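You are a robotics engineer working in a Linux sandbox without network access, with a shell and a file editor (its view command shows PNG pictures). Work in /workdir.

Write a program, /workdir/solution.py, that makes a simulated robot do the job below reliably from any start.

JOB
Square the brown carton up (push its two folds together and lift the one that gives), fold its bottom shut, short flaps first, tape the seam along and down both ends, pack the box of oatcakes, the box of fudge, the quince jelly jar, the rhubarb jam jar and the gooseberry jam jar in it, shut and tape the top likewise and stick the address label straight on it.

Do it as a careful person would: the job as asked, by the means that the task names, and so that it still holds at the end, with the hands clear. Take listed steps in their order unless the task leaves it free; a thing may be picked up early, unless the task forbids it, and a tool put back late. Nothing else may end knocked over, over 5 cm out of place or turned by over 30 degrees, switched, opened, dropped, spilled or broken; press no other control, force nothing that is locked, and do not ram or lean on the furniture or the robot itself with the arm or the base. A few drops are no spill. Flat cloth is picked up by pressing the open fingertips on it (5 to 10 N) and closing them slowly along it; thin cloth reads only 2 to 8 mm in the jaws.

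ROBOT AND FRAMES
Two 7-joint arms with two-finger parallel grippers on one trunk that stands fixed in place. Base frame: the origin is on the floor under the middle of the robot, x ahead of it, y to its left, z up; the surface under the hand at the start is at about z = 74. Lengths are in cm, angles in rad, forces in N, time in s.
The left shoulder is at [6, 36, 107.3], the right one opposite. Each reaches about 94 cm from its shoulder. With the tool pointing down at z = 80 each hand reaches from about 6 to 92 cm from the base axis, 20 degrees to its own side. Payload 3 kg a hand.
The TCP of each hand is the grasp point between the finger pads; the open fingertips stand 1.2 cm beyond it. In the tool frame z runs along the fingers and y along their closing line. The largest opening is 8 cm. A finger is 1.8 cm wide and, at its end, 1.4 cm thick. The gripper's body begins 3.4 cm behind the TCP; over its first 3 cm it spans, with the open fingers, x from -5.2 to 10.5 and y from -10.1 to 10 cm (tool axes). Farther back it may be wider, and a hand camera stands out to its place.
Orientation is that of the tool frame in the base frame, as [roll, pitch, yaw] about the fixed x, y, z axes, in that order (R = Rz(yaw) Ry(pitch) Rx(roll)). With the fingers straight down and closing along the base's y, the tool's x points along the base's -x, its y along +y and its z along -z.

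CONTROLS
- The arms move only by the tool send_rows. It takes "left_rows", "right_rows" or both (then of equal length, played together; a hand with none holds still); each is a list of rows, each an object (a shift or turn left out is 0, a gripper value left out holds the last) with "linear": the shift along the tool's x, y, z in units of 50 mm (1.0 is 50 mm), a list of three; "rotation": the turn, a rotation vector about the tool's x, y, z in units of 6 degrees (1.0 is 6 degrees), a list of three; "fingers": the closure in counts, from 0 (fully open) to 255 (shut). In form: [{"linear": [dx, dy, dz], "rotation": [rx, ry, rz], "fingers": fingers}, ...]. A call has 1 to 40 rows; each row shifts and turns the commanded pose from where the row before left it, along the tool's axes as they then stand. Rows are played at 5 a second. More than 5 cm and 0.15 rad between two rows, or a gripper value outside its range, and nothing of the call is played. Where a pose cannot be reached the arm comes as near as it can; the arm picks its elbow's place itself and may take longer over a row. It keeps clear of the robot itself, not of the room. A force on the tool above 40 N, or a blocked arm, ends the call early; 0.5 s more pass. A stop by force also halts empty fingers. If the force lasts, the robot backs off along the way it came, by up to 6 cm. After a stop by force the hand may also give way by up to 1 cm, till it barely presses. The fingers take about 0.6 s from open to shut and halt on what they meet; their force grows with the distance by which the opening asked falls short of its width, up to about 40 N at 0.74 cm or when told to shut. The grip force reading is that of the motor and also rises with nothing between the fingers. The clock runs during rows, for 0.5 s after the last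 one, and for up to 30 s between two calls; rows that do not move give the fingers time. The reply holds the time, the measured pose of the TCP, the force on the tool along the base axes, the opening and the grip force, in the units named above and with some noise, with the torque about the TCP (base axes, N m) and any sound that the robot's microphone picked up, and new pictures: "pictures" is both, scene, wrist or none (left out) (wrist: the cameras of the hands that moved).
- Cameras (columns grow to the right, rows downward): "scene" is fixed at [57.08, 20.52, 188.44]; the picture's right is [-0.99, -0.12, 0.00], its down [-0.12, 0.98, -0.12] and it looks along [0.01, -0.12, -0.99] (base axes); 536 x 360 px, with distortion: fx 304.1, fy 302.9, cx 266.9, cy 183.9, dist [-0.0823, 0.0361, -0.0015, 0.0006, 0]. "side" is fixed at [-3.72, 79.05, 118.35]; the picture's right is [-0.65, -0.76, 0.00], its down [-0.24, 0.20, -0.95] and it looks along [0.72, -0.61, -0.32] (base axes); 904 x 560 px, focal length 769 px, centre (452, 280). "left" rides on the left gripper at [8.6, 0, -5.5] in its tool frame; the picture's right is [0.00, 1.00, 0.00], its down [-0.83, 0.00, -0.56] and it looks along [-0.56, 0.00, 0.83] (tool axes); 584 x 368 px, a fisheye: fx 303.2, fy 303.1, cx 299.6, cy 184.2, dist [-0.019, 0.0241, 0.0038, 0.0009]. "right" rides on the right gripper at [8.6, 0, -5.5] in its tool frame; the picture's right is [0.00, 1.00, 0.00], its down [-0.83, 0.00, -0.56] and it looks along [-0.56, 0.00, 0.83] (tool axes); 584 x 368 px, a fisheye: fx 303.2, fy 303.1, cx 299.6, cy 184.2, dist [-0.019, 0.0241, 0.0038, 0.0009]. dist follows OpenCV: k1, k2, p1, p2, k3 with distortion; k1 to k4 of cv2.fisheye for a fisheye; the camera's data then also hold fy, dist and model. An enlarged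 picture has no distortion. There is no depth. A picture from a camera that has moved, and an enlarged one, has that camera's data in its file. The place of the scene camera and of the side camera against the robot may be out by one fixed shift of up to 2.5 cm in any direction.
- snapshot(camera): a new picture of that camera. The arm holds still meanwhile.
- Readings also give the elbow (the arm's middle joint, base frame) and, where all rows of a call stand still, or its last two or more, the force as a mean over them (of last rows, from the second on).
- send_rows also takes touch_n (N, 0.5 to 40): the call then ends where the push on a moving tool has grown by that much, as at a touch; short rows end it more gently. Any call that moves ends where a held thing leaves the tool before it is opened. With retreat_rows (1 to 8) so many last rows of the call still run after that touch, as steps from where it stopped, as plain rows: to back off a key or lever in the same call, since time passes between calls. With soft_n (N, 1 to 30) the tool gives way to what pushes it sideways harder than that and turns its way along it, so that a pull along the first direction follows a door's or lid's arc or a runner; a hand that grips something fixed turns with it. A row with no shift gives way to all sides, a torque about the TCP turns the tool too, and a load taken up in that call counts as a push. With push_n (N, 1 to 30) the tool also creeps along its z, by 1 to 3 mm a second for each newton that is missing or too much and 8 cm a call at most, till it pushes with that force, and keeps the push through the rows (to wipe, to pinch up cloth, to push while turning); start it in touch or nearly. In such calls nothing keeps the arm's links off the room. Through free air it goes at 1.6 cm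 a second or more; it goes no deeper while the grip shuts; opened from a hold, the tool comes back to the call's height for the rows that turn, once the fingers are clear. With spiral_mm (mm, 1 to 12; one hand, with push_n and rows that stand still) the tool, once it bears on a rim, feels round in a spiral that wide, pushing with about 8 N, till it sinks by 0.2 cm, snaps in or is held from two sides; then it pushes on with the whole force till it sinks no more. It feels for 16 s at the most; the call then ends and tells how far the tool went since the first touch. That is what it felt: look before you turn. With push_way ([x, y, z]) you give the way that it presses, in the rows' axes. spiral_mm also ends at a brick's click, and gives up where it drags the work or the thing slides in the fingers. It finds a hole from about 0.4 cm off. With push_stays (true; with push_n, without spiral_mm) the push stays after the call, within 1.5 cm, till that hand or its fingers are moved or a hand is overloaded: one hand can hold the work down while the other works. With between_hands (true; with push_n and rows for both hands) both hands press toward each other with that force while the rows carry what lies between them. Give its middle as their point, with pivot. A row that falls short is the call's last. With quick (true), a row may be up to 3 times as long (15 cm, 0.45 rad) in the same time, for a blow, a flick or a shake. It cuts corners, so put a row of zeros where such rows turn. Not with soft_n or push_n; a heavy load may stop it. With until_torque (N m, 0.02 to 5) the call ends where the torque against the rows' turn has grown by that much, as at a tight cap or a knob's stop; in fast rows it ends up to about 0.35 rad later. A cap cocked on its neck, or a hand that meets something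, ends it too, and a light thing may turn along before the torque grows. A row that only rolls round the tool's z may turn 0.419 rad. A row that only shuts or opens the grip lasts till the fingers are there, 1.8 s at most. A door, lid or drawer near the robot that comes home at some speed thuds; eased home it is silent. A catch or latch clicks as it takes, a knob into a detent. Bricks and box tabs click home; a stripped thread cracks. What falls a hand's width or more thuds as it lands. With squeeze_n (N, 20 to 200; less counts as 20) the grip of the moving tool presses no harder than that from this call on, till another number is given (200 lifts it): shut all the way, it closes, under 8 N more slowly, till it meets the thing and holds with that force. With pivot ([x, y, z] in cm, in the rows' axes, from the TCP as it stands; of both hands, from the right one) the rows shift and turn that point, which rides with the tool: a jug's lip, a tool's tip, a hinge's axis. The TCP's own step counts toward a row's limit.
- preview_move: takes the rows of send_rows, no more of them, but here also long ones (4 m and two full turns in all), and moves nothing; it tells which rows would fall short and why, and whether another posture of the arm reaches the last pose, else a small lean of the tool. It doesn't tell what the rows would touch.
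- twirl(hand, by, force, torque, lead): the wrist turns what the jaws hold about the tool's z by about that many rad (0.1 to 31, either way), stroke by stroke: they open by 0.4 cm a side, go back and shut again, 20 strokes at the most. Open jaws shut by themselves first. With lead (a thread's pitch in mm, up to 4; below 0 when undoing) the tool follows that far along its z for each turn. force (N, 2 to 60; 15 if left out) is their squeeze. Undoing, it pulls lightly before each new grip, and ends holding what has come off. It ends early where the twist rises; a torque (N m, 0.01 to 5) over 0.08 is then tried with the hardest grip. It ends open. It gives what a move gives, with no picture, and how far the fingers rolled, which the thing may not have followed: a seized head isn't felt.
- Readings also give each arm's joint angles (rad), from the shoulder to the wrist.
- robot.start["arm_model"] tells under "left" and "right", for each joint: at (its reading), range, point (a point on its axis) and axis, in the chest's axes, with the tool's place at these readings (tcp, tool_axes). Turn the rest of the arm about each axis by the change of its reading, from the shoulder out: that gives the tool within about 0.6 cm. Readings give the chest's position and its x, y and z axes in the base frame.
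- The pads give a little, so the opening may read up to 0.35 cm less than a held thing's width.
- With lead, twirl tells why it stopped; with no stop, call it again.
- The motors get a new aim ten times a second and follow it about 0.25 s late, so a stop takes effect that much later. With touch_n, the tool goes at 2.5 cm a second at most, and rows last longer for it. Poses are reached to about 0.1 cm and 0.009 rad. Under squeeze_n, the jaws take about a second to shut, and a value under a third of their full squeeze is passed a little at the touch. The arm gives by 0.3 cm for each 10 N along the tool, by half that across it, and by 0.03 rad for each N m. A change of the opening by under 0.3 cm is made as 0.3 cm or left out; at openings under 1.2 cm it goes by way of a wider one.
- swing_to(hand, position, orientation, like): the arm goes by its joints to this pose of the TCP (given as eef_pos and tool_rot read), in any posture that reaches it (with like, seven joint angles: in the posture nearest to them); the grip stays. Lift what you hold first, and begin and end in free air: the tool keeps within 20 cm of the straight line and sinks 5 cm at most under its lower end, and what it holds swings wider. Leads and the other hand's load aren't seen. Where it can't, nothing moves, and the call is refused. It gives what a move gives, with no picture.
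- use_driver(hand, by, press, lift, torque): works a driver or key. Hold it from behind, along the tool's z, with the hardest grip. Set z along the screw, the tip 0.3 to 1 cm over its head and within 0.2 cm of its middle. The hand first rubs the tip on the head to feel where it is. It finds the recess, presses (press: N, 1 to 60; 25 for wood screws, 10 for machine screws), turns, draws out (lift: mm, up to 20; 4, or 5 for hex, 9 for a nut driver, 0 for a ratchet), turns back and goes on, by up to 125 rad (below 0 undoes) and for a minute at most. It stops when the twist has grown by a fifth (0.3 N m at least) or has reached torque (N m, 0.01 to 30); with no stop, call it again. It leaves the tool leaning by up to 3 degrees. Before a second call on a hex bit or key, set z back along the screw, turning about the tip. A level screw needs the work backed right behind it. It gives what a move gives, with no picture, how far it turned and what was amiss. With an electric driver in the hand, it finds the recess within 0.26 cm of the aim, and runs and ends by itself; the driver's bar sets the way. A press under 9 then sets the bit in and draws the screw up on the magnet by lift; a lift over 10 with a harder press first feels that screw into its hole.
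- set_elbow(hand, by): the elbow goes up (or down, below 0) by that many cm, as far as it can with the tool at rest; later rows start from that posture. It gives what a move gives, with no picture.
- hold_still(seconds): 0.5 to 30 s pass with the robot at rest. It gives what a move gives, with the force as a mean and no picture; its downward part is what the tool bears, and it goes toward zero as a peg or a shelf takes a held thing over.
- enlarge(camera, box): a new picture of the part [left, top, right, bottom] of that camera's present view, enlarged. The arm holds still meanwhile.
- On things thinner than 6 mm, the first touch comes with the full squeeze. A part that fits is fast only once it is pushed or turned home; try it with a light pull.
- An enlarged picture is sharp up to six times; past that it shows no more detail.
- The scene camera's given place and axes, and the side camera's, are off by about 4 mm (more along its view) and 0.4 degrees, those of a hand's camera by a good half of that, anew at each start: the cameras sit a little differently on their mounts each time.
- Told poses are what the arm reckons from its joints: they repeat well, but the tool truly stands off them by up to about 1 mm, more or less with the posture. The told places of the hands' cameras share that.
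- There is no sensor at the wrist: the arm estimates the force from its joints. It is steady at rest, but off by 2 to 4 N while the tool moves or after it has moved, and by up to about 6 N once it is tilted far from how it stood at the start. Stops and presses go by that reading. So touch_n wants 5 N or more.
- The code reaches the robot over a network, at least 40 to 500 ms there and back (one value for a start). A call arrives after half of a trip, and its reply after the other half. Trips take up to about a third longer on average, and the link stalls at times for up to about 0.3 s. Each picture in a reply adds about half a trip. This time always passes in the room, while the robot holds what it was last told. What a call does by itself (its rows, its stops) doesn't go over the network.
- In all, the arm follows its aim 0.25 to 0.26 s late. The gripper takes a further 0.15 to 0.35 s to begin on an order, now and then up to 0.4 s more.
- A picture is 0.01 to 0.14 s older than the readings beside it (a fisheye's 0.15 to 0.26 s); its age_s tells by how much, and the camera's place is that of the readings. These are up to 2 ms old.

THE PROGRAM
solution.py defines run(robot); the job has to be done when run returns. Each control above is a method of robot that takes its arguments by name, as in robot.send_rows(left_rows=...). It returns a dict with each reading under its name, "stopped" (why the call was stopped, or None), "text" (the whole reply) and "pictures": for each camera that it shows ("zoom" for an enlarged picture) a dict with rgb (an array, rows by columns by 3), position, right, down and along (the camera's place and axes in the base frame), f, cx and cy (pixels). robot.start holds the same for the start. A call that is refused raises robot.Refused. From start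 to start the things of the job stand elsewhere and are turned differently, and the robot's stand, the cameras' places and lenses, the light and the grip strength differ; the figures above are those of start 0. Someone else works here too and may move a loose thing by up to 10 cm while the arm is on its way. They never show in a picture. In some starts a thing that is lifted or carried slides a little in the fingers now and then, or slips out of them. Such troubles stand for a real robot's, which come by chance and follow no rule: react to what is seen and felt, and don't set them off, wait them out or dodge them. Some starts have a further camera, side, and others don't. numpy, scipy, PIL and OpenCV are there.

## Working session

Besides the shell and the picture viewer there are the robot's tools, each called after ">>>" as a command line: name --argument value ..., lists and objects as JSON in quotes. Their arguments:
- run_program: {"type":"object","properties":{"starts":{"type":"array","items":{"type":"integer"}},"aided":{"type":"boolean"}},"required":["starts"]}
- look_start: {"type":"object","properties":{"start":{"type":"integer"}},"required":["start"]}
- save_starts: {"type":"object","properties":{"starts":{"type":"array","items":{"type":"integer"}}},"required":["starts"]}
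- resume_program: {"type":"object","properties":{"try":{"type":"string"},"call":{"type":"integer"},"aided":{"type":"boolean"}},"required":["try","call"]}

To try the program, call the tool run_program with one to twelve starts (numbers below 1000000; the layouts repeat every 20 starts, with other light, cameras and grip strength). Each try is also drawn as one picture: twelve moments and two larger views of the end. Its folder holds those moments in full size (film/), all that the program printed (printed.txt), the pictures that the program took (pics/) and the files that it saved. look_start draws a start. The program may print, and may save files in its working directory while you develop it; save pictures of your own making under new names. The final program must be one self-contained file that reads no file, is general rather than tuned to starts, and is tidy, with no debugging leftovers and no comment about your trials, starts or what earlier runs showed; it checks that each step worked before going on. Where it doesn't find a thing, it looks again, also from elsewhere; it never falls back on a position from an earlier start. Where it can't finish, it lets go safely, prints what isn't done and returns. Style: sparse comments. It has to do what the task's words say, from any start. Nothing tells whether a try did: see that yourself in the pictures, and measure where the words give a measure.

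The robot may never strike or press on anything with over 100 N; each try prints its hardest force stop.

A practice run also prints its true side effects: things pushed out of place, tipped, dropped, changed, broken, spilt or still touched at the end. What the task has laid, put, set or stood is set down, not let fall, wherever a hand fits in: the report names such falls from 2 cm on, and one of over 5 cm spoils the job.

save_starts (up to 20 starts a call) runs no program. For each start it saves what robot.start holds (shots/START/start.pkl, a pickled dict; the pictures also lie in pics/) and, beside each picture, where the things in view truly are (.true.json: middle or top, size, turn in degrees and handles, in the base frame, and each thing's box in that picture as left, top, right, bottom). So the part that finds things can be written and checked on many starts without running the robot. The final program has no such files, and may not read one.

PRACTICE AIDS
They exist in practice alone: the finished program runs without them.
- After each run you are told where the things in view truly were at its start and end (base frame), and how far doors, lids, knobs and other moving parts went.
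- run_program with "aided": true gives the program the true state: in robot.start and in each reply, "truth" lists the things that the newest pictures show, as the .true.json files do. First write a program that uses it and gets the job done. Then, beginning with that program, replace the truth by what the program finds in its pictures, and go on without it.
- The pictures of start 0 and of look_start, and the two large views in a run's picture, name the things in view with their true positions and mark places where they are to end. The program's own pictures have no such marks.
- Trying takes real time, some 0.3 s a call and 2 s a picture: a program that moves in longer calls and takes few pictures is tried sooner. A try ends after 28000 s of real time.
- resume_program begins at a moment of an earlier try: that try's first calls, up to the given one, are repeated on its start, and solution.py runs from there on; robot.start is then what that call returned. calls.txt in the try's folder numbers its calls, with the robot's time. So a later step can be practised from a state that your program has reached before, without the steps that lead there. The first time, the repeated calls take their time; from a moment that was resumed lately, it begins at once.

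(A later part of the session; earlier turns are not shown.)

```bash
cd /workdir; cat src/job.py
```

```text
# Points of the hand, in the tool frame.
TIP = vec(0, 0, 1.2)
BLOCK = vec(-5.25, 0, -4.6)
FINGER = 0.9

# Height of the long flaps' hinges when the carton stands bottom up, and upright.
BOTTOM_UP, UPRIGHT = 90.7, 83.8

# The tape gun's grip and roller, about the middle of its roll on the table.
GUN_GRIP = vec(-7.7, -2.6, 4.25)
GUN_ROLLER = vec(10.45, -6.1, 2.9)


def rectangle(x0, x1, y0, y1):
    """Points along its sides."""
    return np.array([(x, y, 0) for x in np.linspace(x0, x1, int((x1 - x0) / 2) + 2)
                     for y in np.linspace(y0, y1, int((y1 - y0) / 2) + 2) if x in (x0, x1) or y in (y0, y1)])


class Job:
    def __init__(self, robot, models):
        self.arms = Arms(robot, models)
        self.centre, self.heading, self.corner = np.zeros(3), 0.0, 2.0
        self.cast, self.mount = {}, {h: np.zeros(3) for h in SIDE}
        self.items = the_items()
        self.gun = self.gun_home = self.label = None

    # The carton's frame: x along the seam away from the robot, y to the left, z as in the base.

    @property
    def along(self):
        return way(self.heading)

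    @property
    def left(self):
        return way(self.heading + 90)

    def at(self, x, y, z):
        return self.centre + self.along * x + self.left * y + Z * z

    def out(self, hand):
        return self.left * SIDE[hand]

    def ready(self, *hands, side=13.0, height=114.0, tilt=12.0):
        """Rise, and take up a fresh posture from which the camera sees the carton."""
        arms = self.arms
        low = [h for h in hands if arms.aim[h][0][2] < 105]
        if low:
            arms.move({h: [arms.shifted(h, Z * (106 - arms.aim[h][0][2]))] for h in low})
        for hand in hands:
            arms.swing(hand, (self.at(0, side * SIDE[hand], height), leaning(self.out(hand), tilt)))

    def both(self, pose, values, **options):
        return self.arms.move({h: [pose(h, *np.atleast_1d(v)) for v in values] for h in SIDE}, **options)

    # Looking.

    def look(self, *hands, fingers=False):
        views = []
        for hand in hands:
            picture = dict(self.arms.robot.snapshot(camera=hand)["pictures"][hand])
            picture["position"] = vec(*picture["position"]) + self.arms.pose(hand)[1] @ self.mount[hand]
            if hand not in self.cast:
                self.cast[hand] = table_cast(picture)
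            views.append(View(picture, self.cast[hand], fingers))
        return views

    def survey(self):
        arms = self.arms

        def lookout(hand, x, y):
            return vec(x, y * SIDE[hand], 118), leaning(-X, -15), OPEN
        arms.move({h: [arms.shifted(h, Z * 8 - X * 2, OPEN)] for h in SIDE})
        for hand in ("right", "left"):
            arms.swing(hand, lookout(hand, 42, 24))
        self.edge = table_edge(self.look(*SIDE))
        for x, y in ((19, 24), (14, 34), (25, 18)):
            arms.move({h: [lookout(h, self.edge + x, y)] for h in SIDE})
            views = self.look(*SIDE)
            on_table = (MAP[..., 0] > self.edge) & (MAP[..., 0] < self.edge + 55)
            flat = find_flat(views, on_table)
            if flat is None:
                continue
            left = MAP[..., 1] > flat.values[1]
            gun, label = find_gun(views[1:], on_table & ~left), find_label(views[1:], on_table & ~left)
            items = [item.find(views[:1], on_table & left) for item in self.items]
            if gun and label and all(items):
                break
        else:
            raise Trouble("not all things were found")
        self.place_carton(flat.values)
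        self.gun, self.label = gun.values, label.values
        for item, found in zip(self.items, items):
            item.pose = found.values[:3]
        taken, tall = occupied(views, self.edge, flat.shape(*flat.values))
        tall |= footprint(join(posed(block((-5.7, -6, 0), (8.5, 6, 0)), *self.label), *[posed(i.shape(2.4), *i.pose) for i in self.items]))
        self.to_any, self.to_tall = distances(taken | tall), distances(tall)
        self.to_roll = distances(tall | footprint(posed(drum(5.4, 0, 0), *self.gun)))

    def calibrate(self):
        """Two looks from opposite sides show how far each hand's camera sits off its told place."""
        jar = min((i for i in self.items if not i.length), key=lambda i: i.pose[0])
        things = {"left": (jar.pose, 60, jar.find), "right": (self.gun, 175, find_gun)}
        seen = {h: [] for h in SIDE}
        for turn in (0, 180):
            for hand, (pose, heading, find) in things.items():
                self.arms.swing(hand, (vec(*pose[:2], 104), leaning(way(heading + turn))))
                seen[hand].append(find(self.look(hand), within(pose, 4)))
        for hand, (first, second) in seen.items():
            if first and second and np.linalg.norm((second.values - first.values)[:2]) < 1.8:
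                self.mount[hand] = leaning(way(things[hand][1])).T @ vec(*(second.values - first.values)[:2] / 2, 0)

    def place_carton(self, values):
        self.centre, self.heading = vec(*values[:2], 0), values[2]

    def fit_carton(self, views, shape, more, spreads, reach=0):
        shifts = np.arange(-reach, reach + 1, 3)
        guesses = [(self.centre[0] + dx, self.centre[1] + dy, self.heading + turn, *more)
                   for dx in shifts for dy in shifts for turn in ((-24, -12, 0, 12, 24) if reach else (0,))]
        return Fit(views, View.card, lambda x, y, heading, *rest: posed(shape(*rest), x, y, heading),
                   guesses, (1, 1, 4, *spreads), (0, 10, 5, 2) if reach else (10, 5, 2),
                   vec(0, 0, 0, *[2 / s ** 1.3 for s in spreads]))

    def see(self, shape, more=(), spreads=(), hands=tuple(SIDE)):
        """Find the carton in the given shape and return the shape's own values."""
        views = self.look(*hands)
        for reach in (0, 12):
            found = self.fit_carton(views, shape, more, spreads, reach)
            if found.bare < 0.02:
                self.place_carton(found.values)
                return found.values[3:]
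        raise Trouble("the carton is not as it should be")

    def see_lying(self):
        self.corner, = self.see(lying_shape, [self.corner], [4])

    def see_standing(self, level, short, long, hands=tuple(SIDE)):
        """Takes the expected angles of the upper flaps and returns those seen: far, left, near, right."""
        def shape(corner, *flaps):
            return carton_shape(corner, flaps, STRAIGHT if level == BOTTOM_UP else CLOSED) + Z * (level - 4.8)
        self.corner, *flaps = self.see(shape, [self.corner, short, long, short, long], [4, 12, 8, 12, 8], hands)
        return flaps

    # Squaring up.

    def room_to_square(self):
        """The nearest pose of the flat carton that leaves room for both hands beside its folds."""
        carton = rectangle(-11.8, 11.8, -17, 17)
        parts = [(self.to_any, np.r_[carton, rectangle(-4, 4, -19.5, 19.5)]),
                 (self.to_tall, np.r_[rectangle(-12, 12, 17, 25), rectangle(-2.5, 2.5, 17, 32)]),
                 (self.to_roll, np.r_[rectangle(-10.4, 10.4, -22, -17), rectangle(-2.5, 2.5, -30, -17)])]
        shifts = np.array([(x, y, 0) for x in range(-20, 9) for y in range(-15, 16)], float)
        spots = self.centre + shifts
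        plans = []
        for heading in [*range(-30, 6, 5), min(max(self.heading, -30), 5)]:
            turn = heading - self.heading
            room = [lookup(layer, spots[:, None] + posed(points, 0, 0, heading)).min(1) for layer, points in parts]
            room += [lookup(self.to_any, self.centre + shifts[:, None] * t + posed(carton, 0, 0, self.heading + turn * t)).min(1) + 1.5
                     for t in (0.3, 0.65)]
            room.append(spots[:, 0] + posed(rectangle(-4.8, 4.8, -3, 17), 0, 0, heading)[:, 0].min() - self.edge - 1)
            reach = np.maximum(np.abs(spots[:, 0] - 7 * sin(heading) - 50) - 12, 0)
            merit = np.minimum(np.min(room, 0), 2.4) - 0.2 * reach - 0.02 * np.linalg.norm(shifts, axis=1) - 0.01 * abs(heading + 5)
            plans.append((merit.max(), *spots[merit.argmax(), :2], heading))
        return vec(*max(plans)[1:])

    def slide_flat(self, target):
        start = vec(*self.centre[:2], self.heading)

        def press(hand, share, height):
            pose = start + (target - start) * share
            out = way(pose[2] + 90 * SIDE[hand])
            return placed(vec(*pose[:2], TABLE + 1.1 - 0.13 * SIDE[hand] + height) + out * 7, leaning(out), TIP, OPEN)
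        self.both(press, [(0, 12), (0, 1)])
        self.both(press, [(0, -0.25)], step=0.5)
        self.both(press, [(t, -0.25) for t in np.linspace(0, 1, 7)], step=0.8, turn=0.05)
        self.both(press, [(1, 1), (1, 12)])
        self.place_carton(target)

    def push_folds(self):
        """The left fold is held while the right one is pushed towards it and lifted, and then bent over to stay."""
        arms = self.arms
        base = self.centre + self.left * 7 * cos(self.corner)

        def finger(hand, y, z, tilt):
            return placed(base + self.left * y + Z * (TABLE + z), leaning(self.out(hand), tilt), TIP - X * FINGER, 4.9)

        def push(hand, angle, clear=0, rise=0):
            if hand == "left":
                return finger(hand, 10 + clear - np.interp(angle, [8, 30, 70], [0.7, 0.5, 0.2]),
                              np.interp(angle, [15, 60], [0.3, 0.9]) + rise, np.interp(angle, [15, 60], [7, 28]))
            radius = 14 - np.interp(angle, [8, 30, 71, 85, 90, 120], [0.7, 0.5, 0.5, 0.9, 0.8, 0.1])
            return finger(hand, -10 - radius * cos(angle) - clear, np.interp(angle, [90, 120], [0.38, 0.58]) + radius * sin(angle) + rise, 7)
        start = max(self.corner, 2)
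        self.both(push, [(start, 2, 14), (start, 2, 1.5)])
        self.both(push, [(start, 2, 0), (start, 0, 0)], step=0.4)
        self.both(push, np.linspace(start, 85, 13)[1:], step=0.6)
        arms.go("left", push("left", 85, 1.2, 0.2), finger("left", 12, 12, 25), finger("left", 25, 22, 15), step=2)
        arms.go("right", *[push("right", a) for a in (94, 102, 110, 120, 130, 135)], step=0.7)
        arms.go("right", *[push("right", a, 0, 0.2) for a in (125, 110, 100)], push("right", 100, 0, 8), step=1.0)
        self.corner = 83
        self.centre = base - self.left * 7 * cos(self.corner)

    def square_up(self):
        for _ in range(6):
            flat = self.corner < 20
            self.ready(*SIDE, **(dict(side=11, height=108, tilt=-5) if flat else {}))
            self.see_lying()
            if self.corner > 76:
                return
            target = self.room_to_square()
            if self.corner < 12 and np.abs((target - (*self.centre[:2], self.heading)) * (1, 1, 0.3)).max() > 1.2:
                self.slide_flat(target)
            else:
                self.push_folds()
        raise Trouble("the carton does not open")

    def work_spot(self):
        spots = np.array([(x, y, 0) for x in np.arange(self.edge + 11.5, self.edge + 25, 0.5) for y in range(-10, 20)])
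        parts = [(self.to_any, rectangle(-11, 13.5, -9, 9)), (self.to_tall, rectangle(-12, 12, -15, 15))]
        room = np.min([lookup(layer, spots[:, None] + points).min(1) for layer, points in parts], 0)
        return spots[np.argmax(np.minimum(room, 2.5) - 0.05 * np.abs(spots[:, 0] - 54) - 0.03 * np.abs(spots[:, 1] - 6))]

    def stand_bottom_up(self):
        """Lift the open carton by a bottom flap and stand it on its top flaps."""
        arms = self.arms
        grip = vec(-9.3, -7 * cos(self.corner), 7 * sin(self.corner) + 0.17)

        def hold(middle, heading, pitch, back=0, opening=None):
            turn = rot(Z, heading) @ rot(Y, pitch)
            return middle + turn @ (grip - X * back), turn @ frame(X, -Y), opening
        self.spot = self.work_spot()
        middle, heading, spot = self.at(0, 0, TABLE + 0.35 + 7 * sin(self.corner)), self.heading, self.spot
        arms.swing("left", (self.at(0, 30, 114), leaning(self.left, 20)))
        arms.swing("right", hold(middle + Z * 18, heading, 35, 5))
        arms.go("right", hold(middle + Z * 8, heading, 0, 5.5, 4.2), hold(middle, heading, 0, 5.5, 4.2))
        arms.go("right", hold(middle, heading, 0, 0, 4.2), step=1.5)
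        if not 0.15 < arms.grip("right", SHUT) < 0.6:
            raise Trouble("the flap was missed")
        high = middle + Z * 8
        arms.go("right", hold(high, heading, 0), step=2)
        arms.go("right", *[hold(high + (spot + Z * 89.5 - high) * t, heading, 90 * t) for t in np.linspace(0, 1, 13)[1:]],
                *[hold(spot + Z * 89.5, h, 90) for h in np.linspace(heading, -90, 9)[1:]], hold(spot + Z * 87, -90, 90), step=2)
        arms.go("right", hold(spot + Z * 85.85, -90, 90), step=0.5)
        arms.grip("right", 4.2)
        arms.go("right", arms.shifted("right", Z * 8))
        self.centre, self.heading = spot, 0.0

    # Flaps. An angle is 0 when the flap stands in line with its wall and 90 when it is shut.

    @staticmethod
    def flap_axes(out, angle):
        """Directions from the hinge to the free edge, and out of the flap's outer face."""
        return Z * cos(angle) - out * sin(angle), out * cos(angle) + Z * sin(angle)

    def edge_press(self, hinge, out, angle, tilt, depth, axes=None, opening=4.2):
        """The rubber ends of the fingers bear on the free edge, which keeps the light carton from sliding."""
        up, face = self.flap_axes(out, angle)
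        axes = leaning(out, tilt) if axes is None else axes
        half = FINGER if opening else 1.4
        lateral = out * cos(tilt) - Z * sin(tilt)
        if angle + tilt <= 90:
            return placed(hinge + up * (7 - depth) + face * 0.35 - lateral * 0.17, axes, TIP, opening)
        return placed(hinge + up * (7.17 - depth - half) + face * 0.35 - lateral * half, axes, TIP, opening)

    def face_push(self, hinge, out, angle, tilt):
        up, face = self.flap_axes(out, angle)
        return placed(hinge + up * 5.6 + face * (0.35 + FINGER * abs(cos(angle + tilt))), leaning(out, tilt), TIP, 4.2)

    def crease_short_flaps(self, level):
        arms = self.arms
        axes = leaning(self.left)
        for end in (-1, 1):
            out = self.along * end
            hinge = self.at(10 * end, 2, level - 0.35)

            def press(angle, depth):
                return self.edge_press(hinge, out, angle, 0, depth, axes, SHUT)
            arms.go("left", press(0, -4), press(0, -1))
            arms.go("left", *[press(a, np.interp(a, [20, 60], [0.35, 0.1])) for a in (0, 4, 8, 14, 20, 28, 36, 45, 55, 65, 78, 90, 98, 106)], step=0.6)
            arms.go("left", *[press(a, 0) for a in (95, 80, 65, 50, 35)], (self.at(5 * end, 2, level + 12), axes, None), step=1.5)

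    def fold_long_flaps(self, level, splayed):
        """Ends with the left hand on the seam's near end, one finger on each long flap."""
        arms = self.arms
        axes = leaning(self.left)

        def fold(hand, angles):
            hinge, out = self.at(-4 * SIDE[hand], 7 * SIDE[hand], level), self.out(hand)
< truncated lines 289-312 >
...ight", *fold("right", [48, 55, 65, 75, 85]), pin(4, -1.7, -0.5, -90), step=0.8)
        begin("left", 52)
        arms.go("left", *fold("left", [65, 75, 82]), pin(-4, 2.3, 0.6, 90), pin(-4, 2.3, 0.6, 90, 20), step=0.8)
        arms.go("left", pin(-4.8, 0.5, 0.6, 130, 15), pin(-4.8, 0.5, -0.3, 130, 15), step=0.4, turn=0.09)
        arms.go("left", pin(-4.8, 0.5, -0.7, 130, 15), step=0.2)
        arms.go("right", pin(4, -3, 2, -90), pin(4, -12, 12, -90), step=2)

    def pin(self, point, heading, tilt, opening):
        """The lower edges of the slanted fingertips at `point`."""
        return placed(point, leaning(way(self.heading + heading), tilt), TIP + X * FINGER, opening)

    # Tape.

    @staticmethod
    def gun_grip(pose, height=0.0, opening=None):
        return posed(GUN_GRIP, *pose, TABLE + height), leaning(-way(pose[2])), opening

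    def take_gun(self):
        arms = self.arms
        for _ in range(4):
            arms.swing("right", self.gun_grip(self.gun + (3, 0, 0), 28))
            found = find_gun(self.look("right"), within(self.gun, 20))
            if not found:
                continue
            self.gun = found.values
            if self.gun_home is None:
                self.gun_home = self.gun
            arms.go("right", self.gun_grip(self.gun, 5, 4.8))
            if not arms.go("right", self.gun_grip(self.gun, 0, 4.8), step=1.0, touch_n=10) and 1.8 < arms.grip("right", SHUT) < 2.6:
                arms.go("right", arms.shifted("right", Z * 30), step=3)
                return
            arms.grip("right", 4.8)
            arms.go("right", arms.shifted("right", Z * 26, OPEN))
        raise Trouble("the tape gun could not be taken")

    def return_gun(self):
        arms = self.arms
        arms.swing("right", self.gun_grip(self.gun_home, 30))
        arms.go("right", self.gun_grip(self.gun_home, 2))
        arms.go("right", self.gun_grip(self.gun_home, -0.5), step=0.4, touch_n=6)
        arms.grip("right", 4.8)
        arms.go("right", arms.shifted("right", Z * 26, OPEN))
        self.gun = self.gun_home

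    def tape(self, level):
        arms = self.arms
        roller = leaning(-X).T @ (GUN_ROLLER - GUN_GRIP)

        def gun(x, z, lean, y=0):
            return placed(self.at(x, y, level + 0.35 + z), rot(self.left, -lean) @ frame(self.left, Z), roller)

        def steady(height):
            return self.pin(self.at(4, 5.5, level + 0.35 + height), 90, 45, OPEN)

        def unroll(stations, inward, give):
            """The tape rips off the roll where the roller presses enough; until it does, press further."""
            nonlocal due, gaps
            for x, z, lean in stations:
                due += 1
                first = give
                while True:
                    arms.go("right", gun(*(vec(x + shift, z) + inward * give), lean), step=0.6)
                    if arms.heard["rip"] >= due:
                        break
                    if give > 1.4:
                        due, gaps, give = due - 1, gaps + 1, first - 0.25
                        break
                    give += 0.3
                if give != first:
                    give += 0.25
            return give
        arms.heard.clear()
        due = gaps = shift = 0
        arms.swing("right", gun(10, 94 - level, 10, -14))
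        arms.go("right", gun(13.5, 94 - level, 10, -4), gun(13.5, 1, 10), gun(13.2, -4.4, 10))
        shift = 0.6 - unroll([(11.5, z, 10) for z in (-4.4, -3, -1)], vec(-1, 0), -0.9)
        if not arms.heard["rip"]:
            raise Trouble("the tape did not stick")
        arms.go("right", gun(10.9 + shift, 0, 10), gun(10.7 + shift, 0.6, 10), step=0.5)
        give = unroll([(x, 0.8, 10) for x in (8.75, 6.25, 3.75)], vec(0, -1), 0)
        arms.go("left", arms.shifted("left", Z * 4), self.pin(self.at(-5, 12, level + 8), 90, 15, OPEN),
                self.pin(self.at(0, 20, level + 10), 90, 45, OPEN))
        give = unroll([(1.25, 0.8, 11), (-1.25, 0.8, 14), (-3.75, 0.8, 19), (-6.25, 0.8, 27), (-8.75, 0.8, 37)], vec(0, -1), give)
        arms.go("left", steady(4), steady(1))
        arms.go("left", steady(-0.8), step=0.4)
        shift = 0
        arms.go("right", gun(-10.5, 0.8 - give, 50), gun(-12.4, 0.6, 58), gun(-12.6, -1.2, 60), step=0.5)
        wall = unroll([(-11.5, z, 60) for z in (-1.2, -3, -4.5)], vec(1, 0), -0.3) - 11.6
        for lean in (52, 46, 42, 38, 34, 30):
            arms.go("right", gun(wall, -4.5, lean), step=0.5)
            if arms.heard["snap"]:
                break
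        arms.go("right", gun(-14, -4.5, lean), gun(-14, 4, 30), step=2)
        arms.go("left", steady(5), (steady(14)[0] + self.left * 12, *steady(0)[1:]))
        arms.go("right", gun(-4, 94 - level, 20, -6), gun(8, 94 - level, 10, -16))
        print("tape", due, gaps, arms.heard)

    def shut(self, level):
        splayed = level == UPRIGHT
        long = -72 if splayed else 0
        self.ready(*SIDE)
        self.see_standing(level, 0, long)
        self.arms.go("right", (self.at(0, -24, 112), leaning(-self.left, 20), None))
        self.crease_short_flaps(level)
        self.ready(*SIDE)
        self.see_standing(level, 55, long)
        self.arms.go("right", (self.at(0, -24, 112), leaning(-self.left, 20), None))
        self.fold_long_flaps(level, splayed)
        self.ready("right", side=20, height=110, tilt=12)
        self.see_standing(level, 90, 90, ["right"])

    def seal(self, level):
        self.take_gun()
        self.tape(level)
        self.return_gun()
        self.ready(*SIDE)
        self.see_standing(level, 90, 90)

    # Turning over.

    def lay_down(self):
        """Squeeze the carton between the hands' bodies and turn its opening towards the robot."""
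        def squeeze(hand, pitch, gap, height):
            point = self.at(0, 0, height) + rot(self.left, pitch + 45) @ (Z * 1.5 - self.along * 3)
            axes = rot(self.left, pitch) @ leaning(self.out(hand), 25)
            return placed(point + self.out(hand) * (7.35 + gap), axes, BLOCK, SHUT)
        self.both(squeeze, [(-20, 5, 104), (-45, 3, 96), (-45, 2, 85.9)])
        self.both(squeeze, [(-45, -0.9, 85.9)], step=0.5)
        self.both(squeeze, [(-45, -0.9, 91.5)], step=1.5)
        self.both(squeeze, [(p, -0.9, 91.5) for p in np.linspace(-45, 45, 13)[1:]])
        self.both(squeeze, [(45, -0.9, 85.5)], step=1.5)
        self.both(squeeze, [(45, -0.9, 84.25), (45, 0.5, 84.25)], step=0.5)
        self.both(squeeze, [(45, 3, 84.25), (45, 4, 96), (10, 6, 108)])

    def stand_upright(self):
        arms, centre = self.arms, self.spot

        def hold(middle, pitch, back=0, opening=None):
            turn = rot(self.left, pitch)
            return middle + turn @ (-self.along * (10.2 + back) - self.left * 7.17), turn @ frame(self.along, Z), opening
        middle = self.at(0, 0, 84.35)
        arms.swing("right", hold(middle + Z * 20, 20, 5))
        arms.go("right", hold(middle + Z * 10, 0, 5, 4.2), hold(middle, 0, 5, 4.2))
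        arms.go("right", hold(middle, 0, 0, 4.2), step=1.5)
        arms.grip("right", SHUT)
        arms.go("right", hold(middle + Z * 5, 0), step=1.5)
        arms.go("right", *[hold(middle + Z * 5, p) for p in np.linspace(0, 90, 13)[1:]], hold(centre + Z * 81, 90), step=2)
        arms.go("right", hold(centre + Z * 78.9, 90), step=0.5)
        arms.grip("right", 4.2)
        arms.go("right", arms.shifted("right", Z * 8))
        self.centre, self.corner = centre, 180 - self.corner

    def turn_over(self):
        self.lay_down()
        self.ready(*SIDE)
        self.see(lambda: carton_shape(90, CLOSED, STRAIGHT) @ rot(Y, 90).T + Z * 84.35)
        self.arms.go("left", (self.at(0, 30, 114), leaning(self.left, 20), None))
        self.stand_upright()
        self.ready(*SIDE)
        self.see_standing(UPRIGHT, 0, 0)

    # Packing.

    def splay(self):
        """Bend both long flaps out at once, so that their forces cancel."""
        def push(hand, angle, clear=0, rise=0):
            up, face = self.flap_axes(self.out(hand), angle)
            point = self.at(0, 7 * SIDE[hand], UPRIGHT + rise) + up * 5.2 - face * (clear + FINGER * abs(cos(angle + 15)))
            return placed(point, leaning(self.out(hand), 15), TIP, SHUT)
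        self.both(push, [(0, 1.2, 6), (0, 1.2, 0)])
        self.both(push, range(0, -136, -15), step=1.0)
        self.both(push, [(-110, 0, 0), (-85, 0, 0), (-60, 0, 0), (-50, 0, 6)], step=2)

    def pick(self, item, final, pitch, offset):
        """Take an item by its top, turned as little as may be from its final heading."""
        arms = self.arms

        def hand(height, opening=None):
            middle = min(max(final, 80), 170)
            towards = middle + wrap(item.pose[2] - middle, 180) if item.length else min(max(final, 40), 200)
            return placed(vec(*item.pose[:2], 74.4 + item.height + height) + way(towards) * offset, leaning(way(towards), pitch), TIP, opening)
        for _ in range(4):
            arms.swing("left", hand(20))
            arms.grip("left", OPEN, squeeze_n=200)
            found = item.find(self.look("left", fingers=True), within(item.pose, 15))
            if not found:
                continue
            item.pose = found.values[:3]
            arms.go("left", hand(5))
            found = item.find(self.look("left", fingers=True), within(item.pose, 3))
            if not found:
                arms.go("left", hand(20))
                continue
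            item.pose = found.values[:3]
            arms.go("left", hand(1.5, 6.2), step=2)
            if not arms.go("left", hand(-min(item.height - 4.35, 1.45)), step=1.0, touch_n=8) and 3.6 < arms.grip("left", SHUT, squeeze_n=20) < 4.9:
                return
            arms.grip("left", 6.2)
            arms.go("left", hand(20))
        raise Trouble(f"the {item.name} could not be taken")

    def put_in(self, item, x, y, heading, pitch=0.0, offset=0.0):
        """The camera ends up towards `heading` of the carton's frame."""
        arms = self.arms

        def hand(y, z, opening=None):
            towards = way(self.heading + heading)
            inward = np.interp(z, [85, 87], [0, max(abs(x) + (item.length or 0) / 2 - 8.6, 0)])
            return placed(self.at(x, y, z) + towards * (offset + inward), leaning(towards, pitch), TIP, opening)
        self.pick(item, self.heading + heading, pitch, offset)
        arms.go("left", arms.shifted("left", Z * 19), step=3)
        self.see_standing(UPRIGHT, 0, -72, ["right"])
        arms.go("left", hand(y, 97.5), step=3)
        arms.go("left", hand(y, 87), hand(y, 85), hand(y, 83), step=2.5)
        arms.go("left", hand(y, 79.5 + 0.035 * abs(pitch)), step=0.8)
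        arms.grip("left", 4.6)
        arms.go("left", hand(y, 82), step=1.5)
        if item.length:
            arms.go("left", hand(2.8, 82))
            arms.grip("left", 1.3, squeeze_n=200)
            arms.go("left", hand(2.9, 79.5), step=1.0)
            arms.go("left", *[hand(min(2.9, 4.25 - w / 2), 79.5, w) for w in np.linspace(1.7, 5.7, 11)], step=0.5)
            arms.go("left", hand(1.6, 79.5, 4), hand(1.6, 82), step=1.5)
        arms.go("left", arms.shifted("left", Z * 19))

    def pack(self):
        self.splay()
        self.ready(*SIDE)
        self.see_standing(UPRIGHT, 0, -72)
        self.arms.go("right", (self.at(0, -27, 112), leaning(-self.left, 20), None))
        slots = [(-4.7, -2.0, 0, 0, 1.3), (5.2, -2.0, 180, 0, 1.8), (5.6, 1.8, 180, 17), (0, 1.8, 180, -15), (-5.6, 1.8, 0, 17)]
        for item, slot in zip(self.items, slots):
            self.put_in(item, *slot)

    # The label. It bends at two lines, a third of its length apart.

    @staticmethod
    def pinch(point, along, pitch, opening=None):
        """Fingers slanting down along `along`, one above the other, their tips at `point`."""
        left = np.cross(Z, along)
        return placed(point, rot(left, pitch - 90) @ leaning(-left), TIP, opening)

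    def take_label(self):
        arms = self.arms
        arms.swing("right", (vec(*self.label[:2], 104), leaning(way(self.label[2] - 90))))
        found = find_label(self.look("right"), within(self.label, 15))
        if not found:
            raise Trouble("the label was not found")
        self.label = found.values
        place, along = vec(*self.label[:2], LABEL_HEIGHT), way(self.label[2])

        def hand(x, z, opening=None, pitch=57):
            return self.pinch(place + along * x + Z * z, along, pitch, opening)
        arms.swing("right", hand(0, 22, pitch=85))
        arms.go("right", hand(-6, 5, 3.6), hand(-6, -0.3, 3.6))
        arms.go("right", hand(-3.4, -0.3, 3.6), step=0.7)
        arms.go("right", *[hand(-3.4 + 0.2 * t, -0.3 + 2.5 * t, 3.6 * (1 - t)) for t in np.linspace(0, 1, 9)[1:]])
        arms.grip("right", SHUT)
        arms.go("right", hand(-3, 6), hand(0, 14, pitch=70), step=1.2)
        arms.go("right", hand(2, 22, pitch=85))

    def stick_label(self):
        arms = self.arms
        top = UPRIGHT + 0.35

        def hand(angle, pitch, back=0, opening=None):
            bend = self.at(5.7 - 7.65 * cos(angle), -3, top + 7.65 * sin(angle))
            return self.pinch(bend + (Z * sin(pitch) - self.along * cos(pitch)) * (2.3 + back), self.along, pitch, opening)
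        high = hand(68, 57)
        arms.swing("right", (high[0] + Z * 12, hand(68, 70)[1]))
        arms.go("right", (high[0] + Z * 2, *high[1:]))
        arms.go("right", *[hand(a, np.interp(a, [5, 68], [48, 57])) for a in np.linspace(68, 5, 10)], step=0.6)
        arms.go("right", hand(-4, 48), step=0.3, touch_n=7)
        arms.go("right", *[arms.shifted("right", 0, 1.2)] * 3)
        arms.go("right", arms.shifted("right", -self.along * 2.5 + Z * 0.3), step=0.4)
        arms.go("right", arms.shifted("right", Z * 8 - self.along * 3))
        axes = leaning(-self.left)
        arms.swing("right", (self.at(0, -3, 106), axes))
        arms.go("right", placed(self.at(0, -3, top + 3), axes, TIP, SHUT))
        for opening in (SHUT, 3.6, 7.6):
            for y in (-3, -5.4, -0.6):
                arms.go("right", *[placed(self.at(0, y, top + z), axes, TIP, opening) for z in (3, 3, 1, 0.3, -0.35, -0.35, 1, 3)], step=1.5)
        arms.go("right", arms.shifted("right", Z * 15))

    def label_carton(self):
        self.take_label()
        self.stick_label()
        self.ready(*SIDE)
        self.see_standing(UPRIGHT, 90, 90)

    def steps(self):
        return [("finding the things", self.survey), ("checking the cameras", self.calibrate),
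                ("squaring the carton up", self.square_up), ("standing it bottom up", self.stand_bottom_up),
                ("folding the bottom shut", lambda: self.shut(BOTTOM_UP)), ("taping the bottom", lambda: self.seal(BOTTOM_UP)),
                ("turning it over", self.turn_over), ("packing", self.pack),
                ("folding the top shut", lambda: self.shut(UPRIGHT)), ("taping the top", lambda: self.seal(UPRIGHT)),
                ("sticking the label on", self.label_carton)]
```

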